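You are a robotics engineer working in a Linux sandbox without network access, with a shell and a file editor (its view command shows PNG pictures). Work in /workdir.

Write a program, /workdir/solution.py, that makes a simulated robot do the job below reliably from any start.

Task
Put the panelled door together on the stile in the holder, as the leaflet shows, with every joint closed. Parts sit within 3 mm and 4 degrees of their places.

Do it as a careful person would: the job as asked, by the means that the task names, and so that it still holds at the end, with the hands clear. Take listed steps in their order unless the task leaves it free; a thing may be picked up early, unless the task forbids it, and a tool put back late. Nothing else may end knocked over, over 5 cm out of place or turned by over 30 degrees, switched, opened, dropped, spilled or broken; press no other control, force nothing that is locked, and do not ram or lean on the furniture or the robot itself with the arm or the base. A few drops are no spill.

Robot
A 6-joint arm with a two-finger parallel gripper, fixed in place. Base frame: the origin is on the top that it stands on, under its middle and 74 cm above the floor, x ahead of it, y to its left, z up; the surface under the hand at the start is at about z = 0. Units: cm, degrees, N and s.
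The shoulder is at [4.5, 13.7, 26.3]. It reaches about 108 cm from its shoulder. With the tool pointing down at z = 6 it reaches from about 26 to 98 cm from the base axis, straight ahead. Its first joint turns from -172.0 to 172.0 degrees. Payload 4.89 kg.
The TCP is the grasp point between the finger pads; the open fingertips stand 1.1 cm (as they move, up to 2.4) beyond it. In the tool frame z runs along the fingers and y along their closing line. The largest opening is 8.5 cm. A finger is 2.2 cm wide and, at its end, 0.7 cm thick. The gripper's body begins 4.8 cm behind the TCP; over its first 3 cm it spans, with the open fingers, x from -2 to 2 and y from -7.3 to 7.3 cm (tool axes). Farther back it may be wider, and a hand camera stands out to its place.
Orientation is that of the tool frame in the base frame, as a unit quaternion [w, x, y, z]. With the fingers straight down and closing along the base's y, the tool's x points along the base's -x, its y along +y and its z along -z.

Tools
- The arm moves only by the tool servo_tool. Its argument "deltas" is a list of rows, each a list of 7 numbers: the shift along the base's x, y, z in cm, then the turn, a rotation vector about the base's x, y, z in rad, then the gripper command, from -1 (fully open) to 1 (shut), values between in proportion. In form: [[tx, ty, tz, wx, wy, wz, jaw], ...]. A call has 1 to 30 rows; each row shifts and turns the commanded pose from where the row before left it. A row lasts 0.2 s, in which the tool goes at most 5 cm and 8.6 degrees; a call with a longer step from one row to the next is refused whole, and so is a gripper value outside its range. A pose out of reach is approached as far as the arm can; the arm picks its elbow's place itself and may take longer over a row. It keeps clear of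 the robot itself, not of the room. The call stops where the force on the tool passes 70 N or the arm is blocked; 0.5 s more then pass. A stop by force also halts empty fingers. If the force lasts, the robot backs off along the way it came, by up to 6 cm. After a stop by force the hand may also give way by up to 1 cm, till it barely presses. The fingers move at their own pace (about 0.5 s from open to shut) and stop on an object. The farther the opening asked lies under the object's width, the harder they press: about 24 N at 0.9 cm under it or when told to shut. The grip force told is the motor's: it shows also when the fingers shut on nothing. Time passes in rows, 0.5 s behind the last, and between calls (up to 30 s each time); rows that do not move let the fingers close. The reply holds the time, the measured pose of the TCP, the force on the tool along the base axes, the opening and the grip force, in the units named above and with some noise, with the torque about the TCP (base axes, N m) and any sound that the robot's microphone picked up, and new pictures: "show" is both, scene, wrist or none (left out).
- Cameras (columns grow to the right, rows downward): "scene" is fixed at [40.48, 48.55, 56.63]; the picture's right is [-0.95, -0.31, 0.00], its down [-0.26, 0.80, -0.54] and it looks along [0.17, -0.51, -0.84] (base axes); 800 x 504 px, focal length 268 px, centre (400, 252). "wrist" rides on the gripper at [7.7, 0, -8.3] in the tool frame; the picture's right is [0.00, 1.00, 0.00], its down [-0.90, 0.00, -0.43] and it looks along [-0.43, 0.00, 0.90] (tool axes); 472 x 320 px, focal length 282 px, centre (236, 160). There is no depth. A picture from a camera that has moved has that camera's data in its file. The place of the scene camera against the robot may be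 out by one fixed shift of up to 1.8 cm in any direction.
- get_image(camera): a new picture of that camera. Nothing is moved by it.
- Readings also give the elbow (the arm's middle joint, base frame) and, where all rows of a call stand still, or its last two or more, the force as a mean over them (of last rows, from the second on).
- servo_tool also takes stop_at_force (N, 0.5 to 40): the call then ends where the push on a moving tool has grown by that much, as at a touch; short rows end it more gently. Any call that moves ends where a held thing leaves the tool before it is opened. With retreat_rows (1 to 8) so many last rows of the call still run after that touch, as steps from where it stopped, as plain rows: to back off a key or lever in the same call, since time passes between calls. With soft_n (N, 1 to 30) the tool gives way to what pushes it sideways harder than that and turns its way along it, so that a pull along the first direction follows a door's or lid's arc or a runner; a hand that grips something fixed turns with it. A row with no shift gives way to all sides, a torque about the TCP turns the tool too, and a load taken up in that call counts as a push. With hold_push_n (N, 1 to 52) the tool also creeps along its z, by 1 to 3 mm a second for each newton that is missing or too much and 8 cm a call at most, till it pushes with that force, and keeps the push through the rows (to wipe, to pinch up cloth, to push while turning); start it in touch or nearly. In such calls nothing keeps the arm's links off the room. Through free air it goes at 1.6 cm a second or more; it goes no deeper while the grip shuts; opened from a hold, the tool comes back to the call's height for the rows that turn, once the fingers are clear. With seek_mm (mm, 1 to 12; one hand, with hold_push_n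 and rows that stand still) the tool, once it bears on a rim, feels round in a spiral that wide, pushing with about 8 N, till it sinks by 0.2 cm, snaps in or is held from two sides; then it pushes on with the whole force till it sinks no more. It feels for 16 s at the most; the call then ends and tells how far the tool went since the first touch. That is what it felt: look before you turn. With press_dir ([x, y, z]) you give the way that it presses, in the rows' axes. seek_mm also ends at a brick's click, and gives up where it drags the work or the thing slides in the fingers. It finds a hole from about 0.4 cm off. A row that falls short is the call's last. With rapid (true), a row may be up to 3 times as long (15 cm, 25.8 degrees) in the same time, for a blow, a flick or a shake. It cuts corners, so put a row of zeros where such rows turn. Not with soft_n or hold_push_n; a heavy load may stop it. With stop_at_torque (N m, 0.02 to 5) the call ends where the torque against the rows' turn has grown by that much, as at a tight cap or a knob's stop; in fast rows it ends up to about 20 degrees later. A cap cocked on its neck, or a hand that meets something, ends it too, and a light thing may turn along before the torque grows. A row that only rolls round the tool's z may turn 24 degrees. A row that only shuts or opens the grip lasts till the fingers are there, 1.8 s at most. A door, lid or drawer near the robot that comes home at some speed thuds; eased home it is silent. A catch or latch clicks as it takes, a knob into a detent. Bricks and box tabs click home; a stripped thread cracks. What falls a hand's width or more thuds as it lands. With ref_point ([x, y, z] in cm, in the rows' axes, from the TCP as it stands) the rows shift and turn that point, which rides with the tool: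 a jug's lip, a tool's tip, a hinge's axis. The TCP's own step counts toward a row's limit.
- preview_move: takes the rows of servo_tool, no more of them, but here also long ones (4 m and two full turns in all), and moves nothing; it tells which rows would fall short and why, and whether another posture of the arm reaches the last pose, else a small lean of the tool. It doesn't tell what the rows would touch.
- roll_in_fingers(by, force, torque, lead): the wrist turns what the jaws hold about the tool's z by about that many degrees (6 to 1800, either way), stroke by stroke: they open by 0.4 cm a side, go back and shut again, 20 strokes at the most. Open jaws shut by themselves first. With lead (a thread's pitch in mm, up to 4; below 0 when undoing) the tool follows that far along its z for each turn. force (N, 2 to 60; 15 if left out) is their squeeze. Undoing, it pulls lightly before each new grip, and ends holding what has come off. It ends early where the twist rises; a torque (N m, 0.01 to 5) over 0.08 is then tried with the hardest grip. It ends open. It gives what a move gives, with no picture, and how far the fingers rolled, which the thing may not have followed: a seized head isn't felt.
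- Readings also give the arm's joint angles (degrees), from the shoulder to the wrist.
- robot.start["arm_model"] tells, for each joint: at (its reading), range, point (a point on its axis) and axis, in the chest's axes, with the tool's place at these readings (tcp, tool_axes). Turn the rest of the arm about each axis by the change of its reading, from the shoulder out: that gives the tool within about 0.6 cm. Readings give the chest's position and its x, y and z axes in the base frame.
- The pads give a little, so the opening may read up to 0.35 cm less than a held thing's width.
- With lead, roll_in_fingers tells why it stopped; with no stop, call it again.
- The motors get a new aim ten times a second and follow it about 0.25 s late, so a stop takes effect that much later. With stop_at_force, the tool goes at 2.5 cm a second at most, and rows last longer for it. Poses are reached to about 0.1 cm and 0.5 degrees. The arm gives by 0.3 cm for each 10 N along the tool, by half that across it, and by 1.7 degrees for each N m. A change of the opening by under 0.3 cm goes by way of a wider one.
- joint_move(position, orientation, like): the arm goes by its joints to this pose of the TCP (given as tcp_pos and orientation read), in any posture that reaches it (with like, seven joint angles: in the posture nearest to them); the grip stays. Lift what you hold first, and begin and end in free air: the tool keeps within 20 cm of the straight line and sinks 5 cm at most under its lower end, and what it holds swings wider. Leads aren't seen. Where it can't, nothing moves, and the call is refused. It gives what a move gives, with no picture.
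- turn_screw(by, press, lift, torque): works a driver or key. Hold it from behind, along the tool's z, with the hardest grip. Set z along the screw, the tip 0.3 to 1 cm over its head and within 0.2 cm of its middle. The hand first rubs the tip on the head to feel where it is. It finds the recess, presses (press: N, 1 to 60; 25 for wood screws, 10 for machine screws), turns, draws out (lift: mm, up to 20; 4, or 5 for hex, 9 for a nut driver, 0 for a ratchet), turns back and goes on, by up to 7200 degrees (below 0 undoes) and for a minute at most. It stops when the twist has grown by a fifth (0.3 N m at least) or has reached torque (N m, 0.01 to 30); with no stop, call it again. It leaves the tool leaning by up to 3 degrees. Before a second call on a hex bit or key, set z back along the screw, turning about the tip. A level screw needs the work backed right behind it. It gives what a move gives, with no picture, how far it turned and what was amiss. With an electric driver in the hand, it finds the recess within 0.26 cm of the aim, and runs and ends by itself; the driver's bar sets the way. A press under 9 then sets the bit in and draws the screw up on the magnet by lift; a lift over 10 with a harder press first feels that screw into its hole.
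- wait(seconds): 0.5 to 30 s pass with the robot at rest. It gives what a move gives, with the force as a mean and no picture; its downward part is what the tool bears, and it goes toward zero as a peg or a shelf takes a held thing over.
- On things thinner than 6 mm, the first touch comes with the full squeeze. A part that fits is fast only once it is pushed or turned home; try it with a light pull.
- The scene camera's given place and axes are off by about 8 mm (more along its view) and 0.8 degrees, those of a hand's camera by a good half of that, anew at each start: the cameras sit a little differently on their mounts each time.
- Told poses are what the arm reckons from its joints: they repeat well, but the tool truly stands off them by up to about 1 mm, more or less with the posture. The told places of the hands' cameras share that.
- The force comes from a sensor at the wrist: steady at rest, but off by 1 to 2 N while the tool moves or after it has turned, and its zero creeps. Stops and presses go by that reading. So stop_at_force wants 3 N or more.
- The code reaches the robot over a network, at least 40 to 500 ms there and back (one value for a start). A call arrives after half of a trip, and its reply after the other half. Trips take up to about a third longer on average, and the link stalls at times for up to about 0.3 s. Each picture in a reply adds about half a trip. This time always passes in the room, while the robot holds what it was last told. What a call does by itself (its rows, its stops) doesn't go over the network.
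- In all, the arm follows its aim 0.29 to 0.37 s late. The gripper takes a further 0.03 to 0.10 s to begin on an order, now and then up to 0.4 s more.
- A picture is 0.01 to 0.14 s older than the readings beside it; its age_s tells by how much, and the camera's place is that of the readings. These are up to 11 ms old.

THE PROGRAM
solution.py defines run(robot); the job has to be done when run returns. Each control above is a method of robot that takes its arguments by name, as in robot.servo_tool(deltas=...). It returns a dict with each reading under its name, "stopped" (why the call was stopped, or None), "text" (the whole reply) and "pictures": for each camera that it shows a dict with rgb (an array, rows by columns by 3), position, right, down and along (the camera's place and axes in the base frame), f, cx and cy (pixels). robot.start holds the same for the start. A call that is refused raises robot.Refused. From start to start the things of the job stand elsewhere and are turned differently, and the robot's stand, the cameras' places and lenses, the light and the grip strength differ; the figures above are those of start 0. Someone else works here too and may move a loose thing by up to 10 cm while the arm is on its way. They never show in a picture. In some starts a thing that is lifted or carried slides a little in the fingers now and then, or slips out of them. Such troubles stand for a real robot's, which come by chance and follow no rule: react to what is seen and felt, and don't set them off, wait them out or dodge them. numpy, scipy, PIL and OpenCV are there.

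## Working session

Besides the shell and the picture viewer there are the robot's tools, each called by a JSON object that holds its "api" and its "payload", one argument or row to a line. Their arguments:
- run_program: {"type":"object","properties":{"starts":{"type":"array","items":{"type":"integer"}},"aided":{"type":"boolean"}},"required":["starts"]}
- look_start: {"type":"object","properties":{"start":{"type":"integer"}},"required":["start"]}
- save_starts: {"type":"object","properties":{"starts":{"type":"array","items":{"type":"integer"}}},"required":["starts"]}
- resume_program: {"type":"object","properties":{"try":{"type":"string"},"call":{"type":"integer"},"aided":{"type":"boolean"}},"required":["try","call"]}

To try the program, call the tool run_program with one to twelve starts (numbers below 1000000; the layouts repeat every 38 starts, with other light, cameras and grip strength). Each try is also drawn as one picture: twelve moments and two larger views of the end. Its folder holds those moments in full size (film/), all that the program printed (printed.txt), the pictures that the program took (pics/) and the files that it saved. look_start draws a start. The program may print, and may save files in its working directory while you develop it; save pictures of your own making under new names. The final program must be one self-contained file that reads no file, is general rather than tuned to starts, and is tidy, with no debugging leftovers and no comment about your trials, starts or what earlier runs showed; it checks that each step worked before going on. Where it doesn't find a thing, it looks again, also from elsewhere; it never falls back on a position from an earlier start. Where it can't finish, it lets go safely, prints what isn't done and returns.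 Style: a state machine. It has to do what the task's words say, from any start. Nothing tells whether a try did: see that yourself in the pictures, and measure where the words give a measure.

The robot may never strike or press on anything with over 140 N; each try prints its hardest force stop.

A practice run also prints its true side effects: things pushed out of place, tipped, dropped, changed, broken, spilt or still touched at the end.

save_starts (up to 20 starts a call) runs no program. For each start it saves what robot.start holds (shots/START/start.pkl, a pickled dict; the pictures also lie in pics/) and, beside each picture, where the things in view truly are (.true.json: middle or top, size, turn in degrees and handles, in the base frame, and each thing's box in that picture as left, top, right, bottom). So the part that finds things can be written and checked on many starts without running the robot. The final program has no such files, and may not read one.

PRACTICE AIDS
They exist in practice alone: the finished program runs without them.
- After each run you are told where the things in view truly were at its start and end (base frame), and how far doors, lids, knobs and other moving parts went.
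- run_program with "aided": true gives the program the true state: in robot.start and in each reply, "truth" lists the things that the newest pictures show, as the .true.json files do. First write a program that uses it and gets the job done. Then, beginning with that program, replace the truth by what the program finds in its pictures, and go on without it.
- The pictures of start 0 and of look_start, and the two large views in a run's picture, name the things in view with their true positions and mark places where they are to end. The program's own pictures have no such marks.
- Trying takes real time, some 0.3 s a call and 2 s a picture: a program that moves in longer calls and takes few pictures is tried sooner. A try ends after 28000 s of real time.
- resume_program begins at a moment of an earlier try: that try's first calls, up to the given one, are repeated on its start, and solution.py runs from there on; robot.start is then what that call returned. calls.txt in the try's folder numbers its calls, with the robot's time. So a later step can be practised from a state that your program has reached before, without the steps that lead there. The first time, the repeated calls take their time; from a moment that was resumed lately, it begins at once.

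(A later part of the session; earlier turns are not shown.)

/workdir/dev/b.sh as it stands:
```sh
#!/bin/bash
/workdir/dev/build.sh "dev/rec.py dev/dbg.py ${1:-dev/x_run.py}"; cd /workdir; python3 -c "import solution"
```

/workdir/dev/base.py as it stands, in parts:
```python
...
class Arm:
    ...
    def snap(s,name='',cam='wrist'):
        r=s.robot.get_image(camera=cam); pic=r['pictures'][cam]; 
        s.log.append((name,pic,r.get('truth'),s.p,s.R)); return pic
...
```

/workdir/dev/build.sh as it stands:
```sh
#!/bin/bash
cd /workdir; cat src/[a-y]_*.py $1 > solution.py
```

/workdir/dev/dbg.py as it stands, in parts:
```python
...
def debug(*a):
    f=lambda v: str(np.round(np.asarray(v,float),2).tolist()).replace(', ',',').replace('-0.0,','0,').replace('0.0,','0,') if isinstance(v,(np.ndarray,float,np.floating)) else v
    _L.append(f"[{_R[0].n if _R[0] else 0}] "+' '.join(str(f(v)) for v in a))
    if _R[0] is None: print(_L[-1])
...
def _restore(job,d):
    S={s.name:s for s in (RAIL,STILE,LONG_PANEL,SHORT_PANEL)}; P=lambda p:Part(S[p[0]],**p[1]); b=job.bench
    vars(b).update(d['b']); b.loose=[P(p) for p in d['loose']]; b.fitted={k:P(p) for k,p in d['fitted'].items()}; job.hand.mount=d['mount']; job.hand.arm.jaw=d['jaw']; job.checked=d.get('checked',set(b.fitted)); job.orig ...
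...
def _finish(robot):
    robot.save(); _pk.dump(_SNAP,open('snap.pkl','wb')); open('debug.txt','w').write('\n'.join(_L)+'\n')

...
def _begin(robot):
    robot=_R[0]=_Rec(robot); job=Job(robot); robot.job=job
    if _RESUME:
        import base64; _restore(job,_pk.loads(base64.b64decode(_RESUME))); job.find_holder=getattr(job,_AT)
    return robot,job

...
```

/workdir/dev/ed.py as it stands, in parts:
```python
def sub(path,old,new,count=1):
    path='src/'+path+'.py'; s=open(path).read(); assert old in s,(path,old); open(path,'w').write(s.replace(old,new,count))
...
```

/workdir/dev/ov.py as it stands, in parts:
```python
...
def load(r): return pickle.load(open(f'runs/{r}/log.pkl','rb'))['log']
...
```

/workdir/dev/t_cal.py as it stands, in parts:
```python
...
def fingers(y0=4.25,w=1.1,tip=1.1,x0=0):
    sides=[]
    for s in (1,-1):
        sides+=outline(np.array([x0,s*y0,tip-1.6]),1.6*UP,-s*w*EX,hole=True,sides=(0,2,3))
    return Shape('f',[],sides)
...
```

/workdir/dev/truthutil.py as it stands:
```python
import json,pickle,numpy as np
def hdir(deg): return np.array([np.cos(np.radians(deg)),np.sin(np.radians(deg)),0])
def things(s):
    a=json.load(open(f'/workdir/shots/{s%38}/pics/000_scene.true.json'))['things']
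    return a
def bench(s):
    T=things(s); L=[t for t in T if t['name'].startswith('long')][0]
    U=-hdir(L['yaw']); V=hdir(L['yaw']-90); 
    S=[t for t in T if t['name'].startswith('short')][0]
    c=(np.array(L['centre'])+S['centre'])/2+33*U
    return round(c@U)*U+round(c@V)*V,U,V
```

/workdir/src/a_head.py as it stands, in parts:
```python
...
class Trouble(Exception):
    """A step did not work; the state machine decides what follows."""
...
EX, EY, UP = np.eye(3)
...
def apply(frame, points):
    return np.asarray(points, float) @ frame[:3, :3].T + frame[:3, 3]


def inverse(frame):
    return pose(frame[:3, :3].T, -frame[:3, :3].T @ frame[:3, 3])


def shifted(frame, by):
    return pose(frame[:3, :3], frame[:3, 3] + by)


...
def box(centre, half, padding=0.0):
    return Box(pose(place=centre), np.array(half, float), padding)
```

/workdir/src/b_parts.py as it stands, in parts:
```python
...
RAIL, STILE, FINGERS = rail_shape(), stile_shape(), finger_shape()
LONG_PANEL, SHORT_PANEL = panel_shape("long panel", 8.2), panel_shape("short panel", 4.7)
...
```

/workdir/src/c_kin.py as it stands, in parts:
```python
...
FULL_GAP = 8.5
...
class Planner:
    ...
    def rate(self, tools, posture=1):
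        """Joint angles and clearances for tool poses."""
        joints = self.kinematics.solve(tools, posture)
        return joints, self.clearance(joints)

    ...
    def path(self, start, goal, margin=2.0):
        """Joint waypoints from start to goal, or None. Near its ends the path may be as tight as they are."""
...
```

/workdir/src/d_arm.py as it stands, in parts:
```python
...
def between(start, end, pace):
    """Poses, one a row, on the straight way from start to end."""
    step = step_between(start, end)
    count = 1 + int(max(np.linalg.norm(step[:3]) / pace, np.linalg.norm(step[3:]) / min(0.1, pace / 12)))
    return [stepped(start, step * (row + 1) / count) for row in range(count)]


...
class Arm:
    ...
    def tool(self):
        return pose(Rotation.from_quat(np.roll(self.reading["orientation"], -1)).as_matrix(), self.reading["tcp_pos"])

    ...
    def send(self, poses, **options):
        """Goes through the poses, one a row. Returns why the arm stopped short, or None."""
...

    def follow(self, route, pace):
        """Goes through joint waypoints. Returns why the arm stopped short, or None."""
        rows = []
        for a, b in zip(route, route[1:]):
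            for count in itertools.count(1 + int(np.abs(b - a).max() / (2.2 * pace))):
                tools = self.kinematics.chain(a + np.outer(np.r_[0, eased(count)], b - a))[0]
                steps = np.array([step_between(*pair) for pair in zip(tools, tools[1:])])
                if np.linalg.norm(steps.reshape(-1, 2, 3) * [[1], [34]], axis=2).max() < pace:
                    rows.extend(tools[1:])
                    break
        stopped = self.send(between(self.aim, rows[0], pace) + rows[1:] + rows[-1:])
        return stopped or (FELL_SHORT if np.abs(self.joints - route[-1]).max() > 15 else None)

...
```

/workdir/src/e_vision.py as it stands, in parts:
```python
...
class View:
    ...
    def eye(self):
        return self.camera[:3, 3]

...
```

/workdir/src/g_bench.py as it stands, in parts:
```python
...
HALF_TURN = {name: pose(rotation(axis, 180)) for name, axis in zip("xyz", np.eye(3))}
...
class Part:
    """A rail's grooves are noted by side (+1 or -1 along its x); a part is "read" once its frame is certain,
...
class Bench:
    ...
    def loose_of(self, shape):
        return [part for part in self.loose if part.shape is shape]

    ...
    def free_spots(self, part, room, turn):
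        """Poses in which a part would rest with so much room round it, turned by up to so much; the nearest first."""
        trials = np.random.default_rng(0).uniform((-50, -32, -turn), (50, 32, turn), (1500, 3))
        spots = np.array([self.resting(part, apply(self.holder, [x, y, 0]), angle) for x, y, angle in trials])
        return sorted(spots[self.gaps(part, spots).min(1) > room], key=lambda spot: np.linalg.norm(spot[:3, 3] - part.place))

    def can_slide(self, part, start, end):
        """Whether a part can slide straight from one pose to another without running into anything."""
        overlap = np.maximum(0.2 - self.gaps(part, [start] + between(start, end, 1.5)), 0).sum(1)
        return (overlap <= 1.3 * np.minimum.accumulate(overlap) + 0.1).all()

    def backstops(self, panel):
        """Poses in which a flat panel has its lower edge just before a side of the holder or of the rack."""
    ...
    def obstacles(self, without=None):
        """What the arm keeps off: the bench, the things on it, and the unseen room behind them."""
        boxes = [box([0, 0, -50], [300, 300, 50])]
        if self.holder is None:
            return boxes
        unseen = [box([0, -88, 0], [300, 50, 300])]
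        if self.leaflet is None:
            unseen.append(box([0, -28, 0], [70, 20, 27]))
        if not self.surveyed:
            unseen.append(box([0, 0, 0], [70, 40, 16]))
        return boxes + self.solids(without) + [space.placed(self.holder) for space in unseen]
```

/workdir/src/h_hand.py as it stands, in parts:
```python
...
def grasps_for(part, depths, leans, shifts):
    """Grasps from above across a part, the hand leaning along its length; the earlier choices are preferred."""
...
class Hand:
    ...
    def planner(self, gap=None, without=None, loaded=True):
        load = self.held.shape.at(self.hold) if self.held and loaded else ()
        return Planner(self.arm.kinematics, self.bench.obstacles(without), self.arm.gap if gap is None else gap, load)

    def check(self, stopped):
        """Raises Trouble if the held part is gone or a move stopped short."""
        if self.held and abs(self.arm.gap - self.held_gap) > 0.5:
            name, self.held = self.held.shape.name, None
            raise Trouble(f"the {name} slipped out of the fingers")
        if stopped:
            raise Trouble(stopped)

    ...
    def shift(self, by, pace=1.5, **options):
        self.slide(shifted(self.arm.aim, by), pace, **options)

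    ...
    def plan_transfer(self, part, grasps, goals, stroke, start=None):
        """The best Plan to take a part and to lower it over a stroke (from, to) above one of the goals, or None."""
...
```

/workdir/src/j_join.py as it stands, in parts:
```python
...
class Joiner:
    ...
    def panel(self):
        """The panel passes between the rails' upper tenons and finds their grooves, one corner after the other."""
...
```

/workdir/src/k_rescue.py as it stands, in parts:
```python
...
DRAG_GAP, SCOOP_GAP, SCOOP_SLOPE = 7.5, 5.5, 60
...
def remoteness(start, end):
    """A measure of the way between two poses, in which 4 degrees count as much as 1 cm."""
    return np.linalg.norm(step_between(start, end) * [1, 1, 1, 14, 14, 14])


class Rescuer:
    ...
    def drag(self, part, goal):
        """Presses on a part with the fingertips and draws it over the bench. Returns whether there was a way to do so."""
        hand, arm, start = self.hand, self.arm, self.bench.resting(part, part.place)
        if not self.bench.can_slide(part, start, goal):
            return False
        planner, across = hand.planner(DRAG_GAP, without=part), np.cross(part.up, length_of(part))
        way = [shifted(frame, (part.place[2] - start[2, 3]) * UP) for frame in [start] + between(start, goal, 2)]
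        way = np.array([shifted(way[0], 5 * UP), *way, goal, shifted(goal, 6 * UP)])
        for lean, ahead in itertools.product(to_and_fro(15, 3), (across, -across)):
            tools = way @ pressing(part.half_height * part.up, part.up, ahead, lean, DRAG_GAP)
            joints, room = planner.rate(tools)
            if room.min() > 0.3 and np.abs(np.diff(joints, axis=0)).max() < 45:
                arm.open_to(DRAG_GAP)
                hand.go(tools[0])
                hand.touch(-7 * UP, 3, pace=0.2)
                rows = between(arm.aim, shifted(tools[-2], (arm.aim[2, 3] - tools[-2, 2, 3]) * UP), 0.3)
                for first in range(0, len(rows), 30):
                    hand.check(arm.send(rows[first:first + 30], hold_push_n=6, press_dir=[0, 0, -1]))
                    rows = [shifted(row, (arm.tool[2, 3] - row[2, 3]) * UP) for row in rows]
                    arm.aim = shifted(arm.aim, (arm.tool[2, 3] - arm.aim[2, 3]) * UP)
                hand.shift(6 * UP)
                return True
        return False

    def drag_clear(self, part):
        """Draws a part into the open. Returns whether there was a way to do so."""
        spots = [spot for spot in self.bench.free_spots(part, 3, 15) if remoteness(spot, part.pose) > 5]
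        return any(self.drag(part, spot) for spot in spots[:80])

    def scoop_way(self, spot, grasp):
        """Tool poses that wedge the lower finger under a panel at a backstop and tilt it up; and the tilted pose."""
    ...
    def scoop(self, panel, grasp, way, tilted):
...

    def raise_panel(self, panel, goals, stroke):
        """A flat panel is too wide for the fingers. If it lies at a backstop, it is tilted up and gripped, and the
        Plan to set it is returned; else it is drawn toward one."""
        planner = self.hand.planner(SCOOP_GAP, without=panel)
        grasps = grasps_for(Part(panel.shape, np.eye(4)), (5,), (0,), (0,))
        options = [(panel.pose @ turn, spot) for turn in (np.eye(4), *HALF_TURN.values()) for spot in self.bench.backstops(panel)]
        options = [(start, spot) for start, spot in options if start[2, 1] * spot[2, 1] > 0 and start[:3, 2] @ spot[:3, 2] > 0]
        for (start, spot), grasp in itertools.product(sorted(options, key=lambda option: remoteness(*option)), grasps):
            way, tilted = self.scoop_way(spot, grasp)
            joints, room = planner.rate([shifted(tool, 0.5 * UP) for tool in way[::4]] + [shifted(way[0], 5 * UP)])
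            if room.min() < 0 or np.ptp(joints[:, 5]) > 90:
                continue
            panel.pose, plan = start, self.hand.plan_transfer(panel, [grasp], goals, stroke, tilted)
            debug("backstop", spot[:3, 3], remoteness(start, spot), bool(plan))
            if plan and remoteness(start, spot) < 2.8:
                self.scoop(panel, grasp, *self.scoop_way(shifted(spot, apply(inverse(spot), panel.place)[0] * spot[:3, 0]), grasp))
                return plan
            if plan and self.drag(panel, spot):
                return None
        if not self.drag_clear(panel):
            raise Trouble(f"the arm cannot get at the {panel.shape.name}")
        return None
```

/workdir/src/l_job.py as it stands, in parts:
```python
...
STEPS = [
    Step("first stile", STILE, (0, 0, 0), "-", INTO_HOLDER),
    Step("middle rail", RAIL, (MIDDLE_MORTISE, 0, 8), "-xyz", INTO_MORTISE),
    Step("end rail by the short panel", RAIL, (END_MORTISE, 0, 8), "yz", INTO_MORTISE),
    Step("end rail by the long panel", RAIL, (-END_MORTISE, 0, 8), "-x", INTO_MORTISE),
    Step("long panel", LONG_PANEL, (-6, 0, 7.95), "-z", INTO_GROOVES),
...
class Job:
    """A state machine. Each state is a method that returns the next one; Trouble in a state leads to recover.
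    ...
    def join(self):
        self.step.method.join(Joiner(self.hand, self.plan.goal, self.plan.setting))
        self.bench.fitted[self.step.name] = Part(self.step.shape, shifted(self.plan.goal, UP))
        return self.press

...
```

```bash
cd /workdir && cat src/e_vision.py src/f_find.py
```

```text
# ---------------------------------------------------------------------------------------------
# Pictures
# ---------------------------------------------------------------------------------------------

GAMMA = 2.2
ON_TABLE = np.eye(6)[[0, 1, 5]]


class View:
    """A picture, with the place from which it was taken."""

    def __init__(self, picture, mount=np.eye(4), screens=()):
        self.rgb = np.asarray(picture["rgb"], np.float32)
        self.told = pose(axes_from(picture["along"], np.asarray(picture["right"])), picture["position"])
        self.camera = self.told @ mount
        self.focal = picture["f"]
        self.centre = np.array([picture["cx"], picture["cy"]]) - 0.5
        self.screens = list(screens)

    @property
    def eye(self):
        return self.camera[:3, 3]

    def relative_to(self, tool):
        """The same picture with its told place given in the tool's frame, and nothing counted as hidden."""
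        view = copy.copy(self)
        view.camera = view.told = inverse(tool) @ self.told
        view.screens = []
        return view

    def project(self, points, camera=None):
        local = apply(inverse(self.camera if camera is None else camera), points)
        return self.centre + self.focal * local[..., :2] / np.maximum(local[..., 2:], 1e-3)

    def on_plane(self, pixels, height):
        """Where the rays through pixels meet a level plane."""
        flat = (np.asarray(pixels, float) - self.centre) / self.focal
        rays = flat @ self.camera[:3, :2].T + self.camera[:3, 2]
        return self.eye + rays * (height - self.eye[2]) / np.minimum(rays[..., 2:], -1e-3)

    def frames(self, points, border=3):
        pixels = self.project(points)
        return ((pixels > border) & (pixels < np.array(self.rgb.shape[1::-1]) - 1 - border)).all(-1)

    def shows(self, points, screens=(), border=3):
        visible = self.frames(points, border)
        for screen in [*self.screens, *screens]:
            visible &= ~screen.hides(points, self.eye)
        return visible

    def open_pixels(self, screens):
        """A mask of the pixels through which the bench is seen past the fingers and the screens."""
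        return self.shows(self.on_plane(np.indices(self.rgb.shape[1::-1]).T, 0), screens)

    def at(self, pixels):
        """Colours at a 2-D array of pixel positions."""
        if not pixels.size:
            return np.zeros((*pixels.shape[:2], 3))
        return cv2.remap(self.rgb, pixels.astype(np.float32), None, cv2.INTER_LINEAR, borderMode=cv2.BORDER_REPLICATE)

    def colours(self, points):
        return self.at(self.project(points)[None])[0]


def lightness(colours):
    return np.log(colours[..., 0] + 12)


def is_wood(colours):
    red, green, blue = np.moveaxis(colours + 2, -1, 0)
    return (red > 1.25 * blue) & (red > green) & (green > 1.08 * blue)


def find_rectangles(view, half, height, around, radius, count=6, cell=0.3):
    """Poses of light, wood-coloured level rectangles of a given size, the most distinct first."""
    span = np.arange(-radius - half[0], radius + half[0], cell)
    grid = np.stack(np.broadcast_arrays(around[0] + span, around[1] + span[:, None], height), -1)
    colours, shown = view.at(view.project(grid)), view.frames(grid)
    light = cv2.GaussianBlur(lightness(colours), (0, 0), 1.1)
    slope = np.dstack(np.gradient(light)[::-1]) * shown[..., None]
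    slope /= np.maximum(np.linalg.norm(slope, axis=-1, keepdims=True), 0.06)
    layers = np.dstack([slope, is_wood(colours) & shown]).astype(np.float32)
    size, middle = (len(span), len(span)), (len(span) - 1) / 2
    long, short = (int(round(h / cell)) for h in half)
    best, best_angle = np.zeros(size, np.float32), np.zeros(size)
    for angle in np.arange(0, 180, 1.5 if half[0] > 10 else 4):
        warp = cv2.getRotationMatrix2D((middle, middle), angle, 1)
        sx, sy, wood = cv2.split(cv2.warpAffine(layers, warp, size))
        cos, sin, _ = heading(angle).astype(np.float32)
        ends = cv2.blur(cos * sx + sin * sy, (1, 2 * short - 1))
        flanks = cv2.blur(cos * sy - sin * sx, (2 * long - 1, 1))
        sides = np.array([np.roll(ends, long, 1), -np.roll(ends, -long, 1),
                          np.roll(flanks, short, 0), -np.roll(flanks, -short, 0)])
        score = (0.7 * sides.mean(0) + 0.3 * sides.min(0)) * cv2.blur(wood, (2 * long - 1, 2 * short - 1))
        score = cv2.warpAffine(score, warp, size, flags=cv2.INTER_LINEAR | cv2.WARP_INVERSE_MAP)
        best_angle[score > best] = angle
        best = np.maximum(best, score)
    best[np.linalg.norm(grid[..., :2] - around[:2], axis=-1) > radius] = 0
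    found = []
    while len(found) < count and best.max() > 0.25:
        row, column = np.unravel_index(best.argmax(), size)
        found.append((float(best[row, column]), pose(rotation(UP, best_angle[row, column]), grid[row, column])))
        cv2.circle(best, (int(column), int(row)), int(2.5 / cell), 0, -1)
    return found


class Match:
    """The visible edge points of a shape, and the steps in a picture within reach pixels across each of them.

    An edge of a "lit" shape is a step from light to dark on its upper faces; else it is any change of colour.
    """

    def __init__(self, view, shape, frame, reach, screens=(), lit=True):
        edges = shape.edges
        points, faces = apply(frame, edges["point"]), edges["facing"] @ frame[:3, :3].T
        keep = ((unit(view.eye - points) * faces).sum(1) > 0.1) & view.shows(points, [*screens, *shape.at(frame)])
        if lit and shape.boxes:
            keep &= faces[:, 2] > 0.7
        self.view, self.edges, self.reach = view, edges[keep], reach
        points, faces, outward = points[keep], faces[keep], self.edges["outward"] @ frame[:3, :3].T
        self.pixels = view.project(points)
        tangents = unit(view.project(points + 0.02 * np.cross(faces, outward)) - self.pixels)
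        self.normals = tangents[:, ::-1] * [1, -1]
        self.normals *= np.sign(((view.project(points + 0.02 * outward) - self.pixels) * self.normals).sum(1))[:, None]
        offsets = np.arange(-reach - 3, reach + 3.1, 0.5)
        across = self.pixels[:, None] + self.normals[:, None] * offsets[:, None]
        colours = np.mean([view.at(across + tangents[:, None] * t) for t in (-1.2, 0, 1.2)], 0) + 12
        contrast, drop = (-2 * gaussian_filter1d(tone, 1.5, axis=1, order=1) for tone in (np.log(colours), colours ** GAMMA))
        contrast, drop = (step[..., 0] if lit else np.abs(step).mean(-1) for step in (contrast, drop))
        self.strength = np.tanh(np.maximum(contrast, 0) / 0.15)
        peak = (drop >= np.roll(drop, 1, 1)) & (drop > np.roll(drop, -1, 1)) & (np.abs(offsets) <= reach)
        peak &= drop >= 0.4 * lit * (drop * peak).max(1, keepdims=True)
        merit = np.where(peak & (contrast > 0.035), np.minimum(contrast, 0.12) * (1 - 0.5 * np.abs(offsets) / reach), 0)
        best, rows = np.clip(merit.argmax(1), 1, len(offsets) - 2), np.arange(len(points))
        before, top, after = drop[rows, best - 1], drop[rows, best], drop[rows, best + 1]
        self.offsets = offsets[best] + 0.25 * (before - after) / np.minimum(before - 2 * top + after, -1e-9)
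        self.found = merit.max(1) > 0

    def shifts(self, frame, camera=None):
        """By how many pixels the edge points move across their edges if the shape or the camera stands otherwise."""
        return ((self.view.project(apply(frame, self.edges["point"]), camera) - self.pixels) * self.normals).sum(1)

    def errors(self, frame, camera=None):
        return (self.shifts(frame, camera) - self.offsets)[self.found]


def vote(views, shape, frame, spans, screens=(), lit=True, reach=20):
    """The pose within +/- spans (three rows of shift and turn) at which a shape's edges meet the most contrast."""
    grid = np.array(list(itertools.product(np.linspace(-1, 1, 23), repeat=3)), np.float32)
    score = -0.5 * np.abs(grid).sum(1)
    for view in views:
        match = Match(view, shape, frame, reach, screens, lit)
        rates = np.array([10 * match.shifts(stepped(frame, span / 10)) for span in spans], np.float32)
        columns = np.clip(2 * (grid @ rates + reach + 3) + 0.5, 0, match.strength.shape[1] - 1).astype(int)
        score += match.strength[np.arange(len(match.edges)), columns].sum(1)
    return stepped(frame, grid[score.argmax()] @ spans)


def fit(views, shape, frame, freedom=ON_TABLE, reaches=(9, 4, 2), screens=(), lit=True):
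    """Moves a pose along the given freedoms till the shape's edges lie on those in the pictures.

    Returns the pose, the share of the visible edges that the pictures bear out, and how many sides were in view.
    """
    stiffness = 0.3 * np.linalg.norm(freedom * [1, 1, 1, 8, 8, 8], axis=1)
    for reach in reaches:
        matches = [Match(view, shape, frame, reach, screens, lit) for view in views]

        def errors(amounts):
            moved = stepped(frame, amounts @ freedom)
            return np.concatenate([match.errors(moved) for match in matches] + [amounts * stiffness])

        amounts = least_squares(errors, np.zeros(len(freedom)), loss="cauchy", f_scale=reach / 5, max_nfev=15).x
        frame = stepped(frame, amounts @ freedom)
    sides = np.concatenate([match.edges["side"] for match in matches])
    borne_out = np.concatenate([m.edges["side"][m.found][np.abs(m.errors(frame)) < 1.1] for m in matches])
    shares = [(borne_out == side).sum() / count for side, count in enumerate(np.bincount(sides)) if count >= 3]
    return frame, float(np.mean(shares)) if shares else 0.0, len(shares)


def search(maps, judge, edges, start, spans, count=6000):
    """Tries random poses within +/- spans of a start, then more and more closely round the best of them.

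    maps pairs views with an array of their size; judge scores its values just inside and outside the edges.
    Returns the best pose and its score.
    """
    random = np.random.default_rng(0)
    frames = np.tile(start, (count, 1, 1))
    for share, margin in ((1, 1.0), (0.25, 0.8), (0.15, 0.6), (0.1, 0.45), (0.05, 0.35), (0.025, 0.3), (0.012, 0.3)):
        frames = stepped(frames, random.uniform(-share, share, (len(frames), len(spans))) @ spans)
        pairs = edges["point"] + np.multiply.outer([-margin, margin], edges["outward"])
        points = pairs[:, None] @ frames[:, :3, :3].transpose(0, 2, 1) + frames[:, None, :3, 3]
        score = np.zeros(len(frames))
        for view, values in maps:
            pixels = np.clip(view.project(points) + 1.5, 0, np.array(values.shape[::-1]) + 1).astype(int)
            inside, outside = np.pad(values, 1, constant_values=np.nan)[pixels[..., 1], pixels[..., 0]]
            score += np.nan_to_num(judge(inside, outside)).mean(1) / len(maps)
        frames = np.repeat(frames[np.argsort(-score)[:50]], 25, axis=0)
    return frames[0], score.max()


# ---------------------------------------------------------------------------------------------
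# Finding things in pictures
# ---------------------------------------------------------------------------------------------

FLAT = rotation(EX, 90)
LIES = {  # shape: (half size of the upper face, its height, the part's possible axes) for each way to lie
    STILE: [((17.5, 2), 2, [FLAT]), ((17.5, 1), 4, [np.eye(3), rotation(EX, 180)])],
    RAIL: [((6, 2), 2, [rotation(UP, 90) @ FLAT]), ((6, 1), 4, [rotation(EY, -90)])],
}


def calibrate(views, tools, shape, frame):
    """How the wrist camera truly sits, and the holder's pose, from views of the holder and the open fingers."""
    riding, fingers = [view.relative_to(tool) for view, tool in zip(views, tools)], np.eye(4)
    for span in (1.1, 0.5):
        fingers = vote(riding, FINGERS, fingers, span * np.eye(6)[:3], reach=int(45 * span))
    mount = inverse(fingers @ riding[0].told) @ riding[0].told
    for reach in (14, 7, 3, 2, 2):
        for view in views + riding:
            view.camera = view.told @ mount
        holder = [Match(view, shape, frame, reach) for view in views]
        pads = [(Match(view, FINGERS, np.eye(4), min(reach, 3)), np.eye(4)) for view in riding]

        def errors(x):
            camera, moved = stepped(mount, x[:6]), stepped(frame, np.r_[x[6:9], 0, 0, x[9]])
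            pairs = [(match, moved) for match in holder] + pads
            return np.concatenate([m.errors(at, m.view.told @ camera) for m, at in pairs] + [x])

        x = least_squares(errors, np.zeros(10), loss="cauchy", f_scale=reach / 5, max_nfev=15).x
        mount, frame = stepped(mount, x[:6]), stepped(frame, np.r_[x[6:9], 0, 0, x[9]])
    return mount, frame


def best_first(found):
    return [frame for _, frame in sorted(found, key=lambda item: -item[0])]


def find_lying(view, shape, screens):
    """Poses of the parts of one shape that lie on the bench, the best borne out first."""
    found = []
    for half, height, ways in LIES[shape]:
        for score, top in find_rectangles(view, half, height, view.on_plane(view.centre, 0), 42):
            if score > 0.42 and all(solid.distance(top[:3, 3] - UP) > 0 for solid in screens):
                asides = (0, 0.7, -0.7, 1.4, -1.4) if half[1] < 2 else (0,)
                guesses = [top @ pose(axes, [0, aside, -height / 2]) for axes in ways for aside in asides]
                fits = [fit([view], shape, guess, reaches=(4, 2, 2), screens=screens) for guess in guesses]
                found += [(support + 0.03 * sides, frame) for frame, support, sides in fits if support > 0.8 and sides >= 4]
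    return best_first(found)


def find_leaning(views, shape, screens):
    """Poses of parts of one shape that lie anyhow, as on top of something, the best borne out first."""
    maps = [(view, np.where(view.open_pixels(()), lightness(view.rgb), np.nan)) for view in views]
    guesses, tried, found = [], [], []
    for view, (half, height, ways) in itertools.product(views, LIES[shape]):
        for score, top in find_rectangles(view, half, height + 1, view.on_plane(view.centre, 0), 36, count=10):
            unexplained = view.shows(apply(top, np.outer(np.linspace(-half[0], half[0], 9), EX)), screens).mean()
            guesses.append((score + 0.3 * unexplained, top @ pose(ways[0], -height / 2 * UP), view.eye))
    for _, guess, eye in sorted(guesses, key=lambda item: -item[0]):
        seeing = [pair for pair in maps if pair[0].frames(guess[:3, 3], 25)]
        if len(seeing) < 2 or len(tried) > 11 or any(np.abs(guess - other).max() < 0.9 for other in tried):
            continue
        tried.append(guess)
        edges = shape.edges[shape.edges["facing"] @ guess[2, :3] > 0.7][::2]
        spans = np.diag([1.5, 1.5, 0, 0.35, 0.35, 0.1])
        spans[2, :3] = 2.5 * unit(eye - guess[:3, 3])
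        frame, _ = search(seeing, lambda inside, outside: np.tanh(4 * (inside - outside)), edges, guess, spans)
        frame, support, _ = fit([view for view, _ in seeing], shape, frame, np.eye(6), (3, 2, 2), screens)
        debug("leaning", shape.name, len(seeing), support, frame[:3, 3], frame[2, :3])
        if support > 0.65:
            found.append((support, frame))
    return best_first(found)


def tints(view, percentile):
    """The red, green and blue of a picture as multiples of its usual colour."""
    rgb = cv2.GaussianBlur(view.rgb, (0, 0), 1) + 4
    return np.moveaxis(rgb / np.percentile(rgb[::4, ::4], percentile, axis=(0, 1)), -1, 0)


def walnut(view):
    red, green, _ = tints(view, 50)
    return (red > 1.26 * green) & (green < 1.0) & (red > 0.25)


def paper(view):
    red, _, blue = tints(view, 40)
    return (blue > 1.45) & (blue > 0.85 * red)


def find_board(maps, half, start, spans, count=6000):
    """The pose of a thin rectangle that covers just the ones of the maps, and how well it does."""
    edges = np.concatenate(outline(np.zeros(3), half[0] * EX, half[2] * UP))[2::4]
    return search(maps, lambda inside, outside: 1.5 * inside - 0.5 - 0.6 * (outside == 1), edges, start, spans, count)


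def walnut_places(views, screens, height, allowed):
    """The middles of the patches of walnut colour that the screens do not explain, the largest first."""
    points = np.zeros((0, 3))
    for view in views:
        mask = (walnut(view) & view.open_pixels(screens)).astype(np.uint8)
        mask = cv2.morphologyEx(mask, cv2.MORPH_OPEN, np.ones((5, 5)))
        points = np.vstack([points, view.on_plane(np.argwhere(mask[::6, ::6])[:, ::-1] * 6, height)])
    points, places = points[allowed(points)], []
    while len(places) < 3 and len(points) > 5:
        crowd = max(KDTree(points).query_ball_point(points, 12), key=len)
        if len(crowd) > 5:
            places.append(points[crowd].mean(0))
        points = np.delete(points, crowd, axis=0)
    return places


def find_racked(views, shape, rack, screens):
    """The pose of a panel that stands in the rack, or None."""
    maps = [(view, 1.0 * (walnut(view) & view.open_pixels(screens))) for view in views]
    frame, score = find_board(maps, shape.boxes[0].half, shifted(rack, PANEL_IN_RACK * UP), ON_TABLE * [9, 9, 0, 0, 0, 1.6])
    frame = vote(views, shape, frame, ON_TABLE * [1.2, 1.2, 0, 0, 0, 0.15], lit=False)
    frame, support, sides = fit(views, shape, frame, reaches=(2, 1.5), lit=False)
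    debug("panel", shape.name, score, support, sides)
    return frame if score > 0.3 and support > 0.55 and sides >= 3 else None


def find_fallen(views, shape, place, screens):
    """The pose of a panel that lies or leans near a place, or None."""
    maps = [(view, np.where(view.open_pixels(screens), walnut(view), np.where(walnut(view), 0.5, np.nan)))
            for view in views if view.frames(place, 30)]
    if len(maps) < 2:
        return None
    frame, score = find_board(maps, shape.boxes[0].half, pose(FLAT, place + 2 * UP), np.diag([4, 4, 4, 0.7, 0.7, 1.6]), 20000)
    debug("fallen", shape.name, len(maps), score, frame[:3, 3], frame[2, :3])
    return frame if score > 0.3 and frame[2, 3] > -0.5 else None


def shows_groove(view, frame, outward, along, screens):
    """Whether a part's narrow face is banded by a groove; None if the picture leaves it in doubt."""
    across, offsets = np.cross(outward, along), np.r_[-0.65, np.linspace(-0.3, 0.3, 7), 0.65]
    line = 2 * outward + np.outer(np.linspace(-5, 5, 25), along)
    line = line[view.shows(apply(frame, line - 0.8 * across), screens) & view.shows(apply(frame, line + 0.8 * across), screens)]
    if len(line) < 10:
        return None
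    light = np.array([np.median(lightness(view.colours(apply(frame, line + offset * across)))) for offset in offsets])
    banding = np.ptp(light - np.interp(offsets, offsets[[0, -1]], light[[0, -1]]))
    debug("groove", frame[:3, 3], len(line), banding)
    return None if 0.17 < banding < 0.33 else bool(banding > 0.25)


def mortise_side(view, frame):
    """Above 0 if a stile's middle mortise shows as a dark patch at +x in its groove, below 0 if at -x."""
    eye = apply(inverse(frame), view.eye)

    def light(start, end):
        x = np.linspace(start, end, 12)
        x += (eye[0] - x) * GROOVE_DEPTH / (eye[2] - 2 + GROOVE_DEPTH)
        mouth = [(at, y * np.sign(eye[1]), 2) for at in x for y in (0, 0.1, 0.2)]
        return lightness(view.colours(apply(frame, mouth))).mean()

    def darkness(x):
        return min(light(x - 2.3, x - 1.4) - light(x - 1, x), light(x + 1.4, x + 2.3) - light(x, x + 1))

    return darkness(MIDDLE_MORTISE) - darkness(-MIDDLE_MORTISE)
```

```bash
cd /workdir && ls runs | tail -8; cat runs/039_*/debug.txt | cut -c1-200 | head -90; cat dev/t_plan.py | head -50
```

```text
032_start8
033_start12
034_start12
035_start12
036_start12
037_start12
038_start12
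039_start12
[0] == survey 
[6] panel short panel 0.16 0.29 6
[10] panel short panel 0.08 0.38 6
[19] fallen short panel 2 0.97 [45.66,-4.75,1.57] [0.1,0.99,-0.11]
[19] agree stile 0.99
[19] parts ('stile', [43.7, 20.1, 0.9]) ('short panel', [45.7, -4.7, 1.6])
[19] == choose 
[19] == rearrange short panel
[25] == survey short panel
[30] panel short panel 0.19 0.5 6
[34] panel short panel 0.0 0.34 6
[42] fallen short panel 2 1.0 [46.4,-5.81,0.74] [0.04,1.0,-0.0]
[42] agree stile 0.99
[42] parts ('stile', [43.7, 20.1, 0.9]) ('short panel', [46.4, -5.8, 0.6])
[42] == choose short panel
[42] == scoop short panel
[42] backstop [66.34,31.63,0.64] 44.96 True
[42] backstop [66.34,31.63,0.64] 44.96 True
[48] == survey short panel
[53] panel short panel 0.05 0.24 6
[57] panel short panel -0.05 0.33 6
[65] fallen short panel 2 1.0 [46.01,-9.41,0.62] [0.11,0.99,0.06]
[65] agree stile 0.99
[65] parts ('stile', [43.7, 20.1, 0.9]) ('short panel', [46.0, -9.4, 0.6])
[65] == choose short panel
[65] == scoop short panel
[65] backstop [66.34,31.63,0.64] 47.2 True
[65] backstop [66.34,31.63,0.64] 47.2 True
[71] EVENT ['stopped in row 2: the held thing left the tool']
[71] TROUBLE stopped in row 2: the held thing left the tool; the commanded pose is now the measured one
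[71] == recover short panel
[73] == survey short panel
[78] panel short panel -0.17 0.47 5
[82] panel short panel -0.25 0.38 6
[90] fallen short panel 2 1.0 [50.83,-10.25,0.24] [0.05,1.0,0.08]
[90] agree stile 0.99
[90] parts ('stile', [43.7, 20.1, 0.9]) ('short panel', [50.8, -10.2, 0.6])
[90] == choose short panel
[90] == scoop short panel
[90] backstop [66.34,31.63,0.64] 46.27 True
[90] backstop [66.34,31.63,0.64] 46.27 True
[96] EVENT ['stopped in row 3: the held thing left the tool']
[96] TROUBLE stopped in row 3: the held thing left the tool; the commanded pose is now the measured one
[96] == recover short panel
[98] == survey short panel
[103] panel short panel -0.12 0.38 5
[107] panel short panel -0.16 0.24 6
[115] fallen short panel 2 1.0 [47.32,-10.97,0.88] [-0.02,1.0,-0.0]
[115] agree stile 0.99
[115] parts ('stile', [43.7, 20.1, 0.9]) ('short panel', [47.3, -11.0, 0.6])
[115] == choose short panel
[115] == scoop short panel
[115] backstop [66.34,31.63,0.64] 49.16 True
[115] backstop [66.34,31.63,0.64] 49.16 True
[121] == survey short panel
[126] panel short panel -0.24 0.29 5
[130] panel short panel -0.16 0.18 6
[138] fallen short panel 2 1.0 [48.16,-14.36,0.85] [0.07,1.0,0.04]
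[138] agree stile 0.99
[138] parts ('stile', [43.7, 20.1, 0.9]) ('short panel', [48.2, -14.4, 0.6])
[138] == choose short panel
[138] == scoop short panel
[138] backstop [66.34,31.63,0.64] 52.58 True
[138] backstop [66.34,31.63,0.64] 52.58 True
[144] == survey short panel
[149] panel short panel -0.15 0.31 6
[153] panel short panel -0.2 0.1 6
[161] fallen short panel 2 1.0 [46.52,-11.8,0.55] [0.07,1.0,0.03]
[161] agree stile 0.99
[161] parts ('stile', [43.7, 20.1, 0.9]) ('short panel', [46.5, -11.8, 0.6])
[161] == choose short panel
[161] == scoop short panel
[161] backstop [66.34,31.63,0.64] 51.41 True
[161] backstop [66.34,31.63,0.64] 51.41 True
[167] EVENT ['stopped in row 3: the held thing left the tool']
[167] TROUBLE stopped in row 3: the held thing left the tool; the commanded pose is now the measured one
[167] == recover short panel
[169] == survey short panel
[174] panel short panel -0.24 0.13 5
[178] panel short panel -0.2 0.19 6
[186] fallen short panel 2 1.0 [48.11,-14.45,0.59] [0.04,1.0,0.03]
[186] agree stile 0.99
[186] parts ('stile', [43.7, 20.1, 0.9]) ('short panel', [48.1, -14.4, 0.6])
[186] == choose short panel
[186] == scoop short panel
[186] backstop [66.34,31.63,0.64] 53.99 True
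[186] backstop [66.34,31.63,0.64] 53.99 True
[192] EVENT ['stopped in row 3: the held thing left the tool']
[192] TROUBLE stopped in row 3: the held thing left the tool; the commanded pose is now the measured one
[192] == recover short panel
import sys,os,pickle,glob,json,time
sys.path.insert(0,'dev')
exec(''.join(open(f).read() for f in sorted(glob.glob('src/[a-y]_*.py')))+open('dev/dbg.py').read())
import truthutil as tu
def allthings(s):
    T=tu.things(s); W=json.load(open(f'/workdir/shots/{s%38}/pics/000_wrist.true.json'))['things']
    for w in W:
        if not any(np.allclose(w['centre'],t['centre'],atol=.3) for t in T): T.append(w)
    return T
class R:
    def __init__(s,n): s.start=pickle.load(open(f'shots/{n}/start.pkl','rb'))
def setup(s):
    c,U,V=tu.bench(s); b=Bench(); b.holder=pose(np.c_[U,V,UP],c); b.surveyed=True
    b.rack=b.holder@pose(place=[-33,0,0]); D=shifted(b.holder@HALF_TURN['z'],SEAT*UP)
    for t in allthings(s):
        Z=rotation(UP,t['yaw']); n=t['name']
        if n=='leaflet': b.leaflet=pose(Z,[*t['centre'][:2],0])
        elif 'rail' in n: b.loose.append(Part(RAIL,pose(Z@FLAT,t['centre']),{1:True,-1:'twin' in n}))
        elif 'panel' in n: b.loose.append(Part(LONG_PANEL if 'long' in n else SHORT_PANEL,pose(Z,t['centre'])))
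        elif t['centre'][2]>3: b.fitted['first stile']=Part(STILE,D)
        else:
            P=pose(Z@(FLAT if t['tilt']>45 else np.eye(3)),t['centre'])
            if t['tilt']>45 and P[:3,2]@V<0: P=P@HALF_TURN['x']
            b.loose.append(Part(STILE,P))
    if b.leaflet is None: b.leaflet=b.holder@pose(rotation(UP,180),[24,-25,0])
    return b,Hand(R(s),b),D
if __name__=='__main__':
  for s in range(38):
    b,hand,D=setup(s); out=[]; t0=time.time()
    for st in STEPS:
        if st.name in b.fitted: continue
        c=[p for p in b.loose if p.shape is st.shape and (st.shape is not RAIL or p.grooves[-1]==(st.name=='middle rail'))]
        if st.shape is STILE: c=sorted(c,key=lambda p:p.lies_flat)[:1]
        if not c: out.append('?'); continue
        o=[(p,hand.plan_transfer(p,grasps_for(p,*GRASPS[p.shape]),st.goals(D),st.stroke)) for p in c]
        p,pl=min(o,key=lambda x:x[1].cost if x[1] else 999)
        if pl:
            T=pl.goal@pl.grasp.pose; z=T[:3,2]@b.holder[:3,:3]
            out.append(f"{np.degrees(np.arcsin(-z[2]) if abs(z[2])>.01 else np.arcsin(-z[0])):.0f}{'F' if z[1]<-.1 else 'B' if z[1]>.1 else ''}{'^' if T[2,0]>.01 else ''}{'t'*int(pl.taking<0)}{'s'*int(pl.setting<0)}({pl.cost:.0f})")
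        else: out.append('NONE')
        b.loose.remove(p); b.fitted[st.name]=Part(st.shape,st.goals(D)[0])
    print(s,*out,'%.1fs'%(time.time()-t0))
```

```bash
cd /workdir && cat > dev/t_scoop.py <<'EOF'
import sys,os,pickle,glob,json,time
sys.path.insert(0,'dev')
exec(''.join(open(f).read() for f in sorted(glob.glob('src/[a-y]_*.py')))+open('dev/dbg.py').read())
class R:
    def __init__(s,n): s.start=pickle.load(open(f'shots/{n}/start.pkl','rb'))
job=Job(R(12)); S=pickle.load(open('runs/039_start12/snap.pkl','rb')); _restore(job,S[42])
b=job.bench; H=inverse(b.holder); panel=b.loose_of(SHORT_PANEL)[0]
print('holder',b.holder[:3,3],b.holder[:3,0],'panel',apply(H,panel.place),'leaflet',apply(H,b.leaflet[:3,3]),'robot',apply(H,[0,0,0]),'stile',apply(H,b.loose_of(STILE)[0].place))
r=job.rescuer; pl=job.hand.planner(SCOOP_GAP,without=panel)
grasps = grasps_for(Part(panel.shape, np.eye(4)), (5,), (0,), (0,))
for spot in b.backstops(panel):
    o=[]
    for g in grasps:
        way,t=r.scoop_way(spot,g)
        j,room=pl.rate([shifted(tool, 0.5 * UP) for tool in way[::4]] + [shifted(way[0], 5 * UP)])
        o.append(room[[0,1,5,10,11]].round(1).tolist())
    print(apply(H,spot[:3,3]).round(1),spot[2,1],o)
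EOF
python3 dev/t_scoop.py
```

```text
holder [47.26101076 12.03105682 -0.05563447] [0.70795579 0.70625675 0.        ] panel [-13.20949189 -12.0161061    0.7       ] leaflet [ 3.07000000e+01 -2.40000000e+01  3.08780779e-15] robot [-41.95572148  24.86095135   0.05563447] stile [3.17453921 8.27063964 1.        ]
[27.4  0.4  0.7] 0.9999999999999998 [[0.6, 1.2, 4.3, 4.0, 5.1], [0.6, 1.2, 4.3, 4.0, 5.1]]
[-16.  -10.9   0.7] 0.9999999999999998 [[-0.2, 1.2, 4.3, 4.1, -0.2], [-0.2, 1.2, 4.3, 4.1, -0.2]]
[-14.  -10.9   0.7] 0.9999999999999998 [[-0.2, 1.2, 4.3, 4.1, -0.2], [-0.2, 1.2, 4.3, 4.1, -0.2]]
[-12.  -10.9   0.7] 0.9999999999999998 [[-0.2, 1.2, 4.3, 4.2, -0.2], [-0.2, 1.2, 4.3, 4.2, -0.2]]
[-10.  -11.    0.7] 0.9999999999999998 [[-0.2, 1.2, 4.3, 5.0, -0.2], [-0.2, 1.2, 4.3, 5.0, -0.2]]
[ -8.  -10.9   0.7] 0.9999999999999998 [[-0.2, 1.2, 4.3, 4.6, -0.2], [-0.2, 1.2, 4.3, 4.6, -0.2]]
[ -6.  -10.9   0.7] 0.9999999999999998 [[-0.2, 1.2, 4.1, 4.1, -0.2], [-0.2, 1.2, 4.3, 4.1, -0.2]]
[ -4.  -11.    0.7] 0.9999999999999998 [[-0.2, 1.2, 2.2, 4.1, -0.2], [-0.2, 1.2, 4.3, 4.1, -0.2]]
[ -2.  -11.    0.7] 0.9999999999999998 [[-0.2, -0.1, 0.4, 3.2, -0.2], [-0.2, 1.2, 4.3, 4.1, -0.2]]
[  0.  -11.    0.7] 0.9999999999999998 [[-0.3, -2.1, -1.2, 2.5, -1.2], [-0.2, 1.2, 3.0, 4.2, -0.2]]
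[  2.  -11.    0.7] 0.9999999999999998 [[-0.2, -4.1, -1.6, 2.4, -1.1], [-0.2, 0.7, 1.1, 3.9, -0.2]]
[  4.  -11.    0.7] 0.9999999999999998 [[-0.5, -4.3, -1.4, 2.4, -1.4], [-0.9, -1.3, -0.4, 2.4, -1.7]]
[-34.9 -14.8   0.7] 0.9999999999999998 [[-4.1, 1.2, 3.3, 6.5, -4.1], [-4.1, 1.2, 3.3, 6.5, -4.1]]
[-32.9 -14.8   0.7] 0.9999999999999998 [[-4.1, 1.2, 3.3, 6.5, -4.1], [-4.1, 1.2, 3.3, 6.5, -4.1]]
[-30.9 -14.8   0.7] 0.9999999999999998 [[-4.1, 1.2, 3.3, 6.5, -4.1], [-4.1, 1.2, 3.3, 6.5, -4.1]]
```

```bash
cd /workdir && cat > /tmp/e1.py <<'EOF'
exec(open('dev/ed.py').read())
sub('g_bench','unseen = [box([0, -88, 0], [300, 50, 300])]','unseen = [box([0, -89, 0], [300, 50, 300])]')
sub('k_rescue','''                rows = between(arm.aim, shifted(tools[-2], (arm.aim[2, 3] - tools[-2, 2, 3]) * UP), 0.3)
                for first in range(0, len(rows), 30):
                    hand.check(arm.send(rows[first:first + 30], hold_push_n=6, press_dir=[0, 0, -1]))
                    rows = [shifted(row, (arm.tool[2, 3] - row[2, 3]) * UP) for row in rows]
                    arm.aim = shifted(arm.aim, (arm.tool[2, 3] - arm.aim[2, 3]) * UP)
                hand.shift(6 * UP)
''','''                arm.wipe(tools[-2], 6)
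                hand.shift(6 * UP)
''')
sub('d_arm','''    def follow(self, route, pace):''','''    def wipe(self, goal, force):
        """Goes to a pose, but for its height, while pressing down."""
        for _ in range(20):
            rows = between(self.aim, shifted(goal, (self.aim[2, 3] - goal[2, 3]) * UP), 0.3)
            stopped = self.send(rows[:30], hold_push_n=force, press_dir=[0, 0, -1])
            self.aim = shifted(self.aim, (self.tool[2, 3] - self.aim[2, 3]) * UP)
            if len(rows) <= 30 and not stopped:
                break

    def follow(self, route, pace):''')
s=open('src/k_rescue.py').read()
i=s.index('    def raise_panel(')
s=s[:i]+'''    def ways_to_scoop(self, panel, goals, stroke):
        """For the nearest backstops: the panel's pose, its pose at the backstop and the Plan to set it from there."""
        planner = self.hand.planner(SCOOP_GAP, without=panel)
        starts = [panel.pose @ turn for turn in (np.eye(4), *HALF_TURN.values())]
        pairs = [(min(starts, key=lambda start: remoteness(start, spot)), spot) for spot in self.bench.backstops(panel)]
        for start, spot in sorted(pairs, key=lambda pair: remoteness(*pair)):
            for grasp in grasps_for(Part(panel.shape, np.eye(4)), (5,), (0,), (0,)):
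                way, tilted = self.scoop_way(spot, grasp)
                joints, room = planner.rate([shifted(tool, 0.5 * UP) for tool in way[::4]] + [shifted(way[0], 5 * UP)])
                clear = room.min() > 0 and np.ptp(joints[:, 5]) < 90
                plan = clear and self.hand.plan_transfer(panel, [grasp], goals, stroke, tilted)
                if plan:
                    yield start, spot, plan
                    break

    def raise_panel(self, panel, goals, stroke):
        """A flat panel is too wide for the fingers. If it lies at a backstop, it is tilted up and gripped, and the
        Plan to set it is returned; else it is drawn toward one, if need be by way of an open spot."""
        ways = list(self.ways_to_scoop(panel, goals, stroke))
        for panel.pose, spot, plan in ways:
            debug("backstop", spot[:3, 3], remoteness(panel.pose, spot))
            if remoteness(panel.pose, spot) < 2.8:
                abreast = shifted(spot, apply(inverse(spot), panel.place)[0] * spot[:3, 0])
                self.scoop(panel, plan.grasp, *self.scoop_way(abreast, plan.grasp))
                return plan
            if self.drag(panel, spot):
                return None
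        detours = itertools.product(self.bench.free_spots(panel, 1, 90)[:150], [spot for _, spot, _ in ways[::2]])
        for via, spot in sorted(detours, key=lambda pair: remoteness(panel.pose, pair[0]) + remoteness(*pair))[:400]:
            if self.bench.can_slide(panel, via, spot) and self.drag(panel, via):
                return None
        if not self.drag_clear(panel):
            raise Trouble(f"the arm cannot get at the {panel.shape.name}")
        return None


'''
open('src/k_rescue.py','w').write(s)
EOF
python3 /tmp/e1.py && dev/b.sh && cat dev/ed.py && cat dev/show.py | head -30
```

```text
def sub(path,old,new,count=1):
    path='src/'+path+'.py'; s=open(path).read(); assert old in s,(path,old); open(path,'w').write(s.replace(old,new,count))
def cut(path,a,b,new):
    path='src/'+path+'.py'; s=open(path).read(); i=s.index(a); j=s.index(b,i) if b else len(s); open(path,'w').write(s[:i]+new+s[j:])
import sys,pickle,glob,cv2,numpy as np
sys.path.insert(0,'dev')
from mont import mont
# show.py out cols scale tagprefix runs...
out,cols,sc,tag=sys.argv[1],int(sys.argv[2]),float(sys.argv[3]),sys.argv[4]
ims=[]
for r in sys.argv[5:]:
    for e in pickle.load(open(r+'/log.pkl','rb'))['log']:
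        if (tag[:1]=='#' and str(e['n']) in tag[1:].split(',')) or (tag[:1]!='#' and e['tag'].startswith(tag)):
            i=cv2.resize(np.ascontiguousarray(e['pic']['rgb'][...,::-1]),(int(472*sc),int(320*sc)),interpolation=cv2.INTER_CUBIC if sc>1 else cv2.INTER_AREA)
            cv2.putText(i,f"{r.split('start')[-1]} #{e['n']} {e['tag']}",(3,12),0,.4,(0,255,255),1); ims.append(i)
mont(ims,cols,out)
```

```bash
cd /workdir && cat > dev/x_drop.py <<'EOF'
class _Dropper:
    """practice only: opens the fingers once at a random moment of a carry"""
    def __init__(s, robot, names):
        s._r=robot; s.start=robot.start; s.Refused=robot.Refused
        s.rng=np.random.default_rng(int(abs(np.asarray(robot.start['pictures']['scene']['rgb'],float).sum())) % 99991 if robot.start.get('pictures') else _SEED)
        s.left={n:int(s.rng.integers(3,30)) for n in names(s.rng)}; s.job=None
    def __getattr__(s,name): return getattr(s._r,name)
    def servo_tool(s,deltas,**k):
        j=s.job
        if j and j.hand.held and j.step.name in s.left and not k:
            for i,row in enumerate(deltas):
                if np.linalg.norm(row[:3])>0.3 or np.linalg.norm(row[3:6])>0.03: s.left[j.step.name]-=1
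                if s.left[j.step.name]<=0:
                    del s.left[j.step.name]; jaw=1-2*(j.hand.held_gap+1.0)/FULL_GAP
                    rows=(deltas[i:i+2]+[[0]*7]*5)[:5]
                    r=s._r.servo_tool(deltas=deltas[:i][-25:]+[[*x[:6],jaw] for x in rows]) if i<=25 else (s._r.servo_tool(deltas=deltas[:i]),s._r.servo_tool(deltas=[[*x[:6],jaw] for x in rows]))[1]
                    r=s._r.servo_tool(deltas=[[0]*6+[1]]*3); debug('EVENT injected drop at',apply(inverse(j.bench.holder),r['tcp_pos']),r['finger_gap'])
                    r['stopped']='the held thing left the tool'; return r
        return s._r.servo_tool(deltas=deltas,**k)
_SEED=1
def _NAMES(rng):
    names=[s.name for s in STEPS]
    return [names[rng.integers(1,4)],names[rng.integers(4,6)]]+[names[6]]*int(rng.random()<0.5)
def run(robot):
    d=_Dropper(robot,_NAMES); robot,job=_begin(d); d.job=job
    try: job.run()
    finally: _finish(robot)
EOF
dev/b.sh
```

```text
(no output)
```

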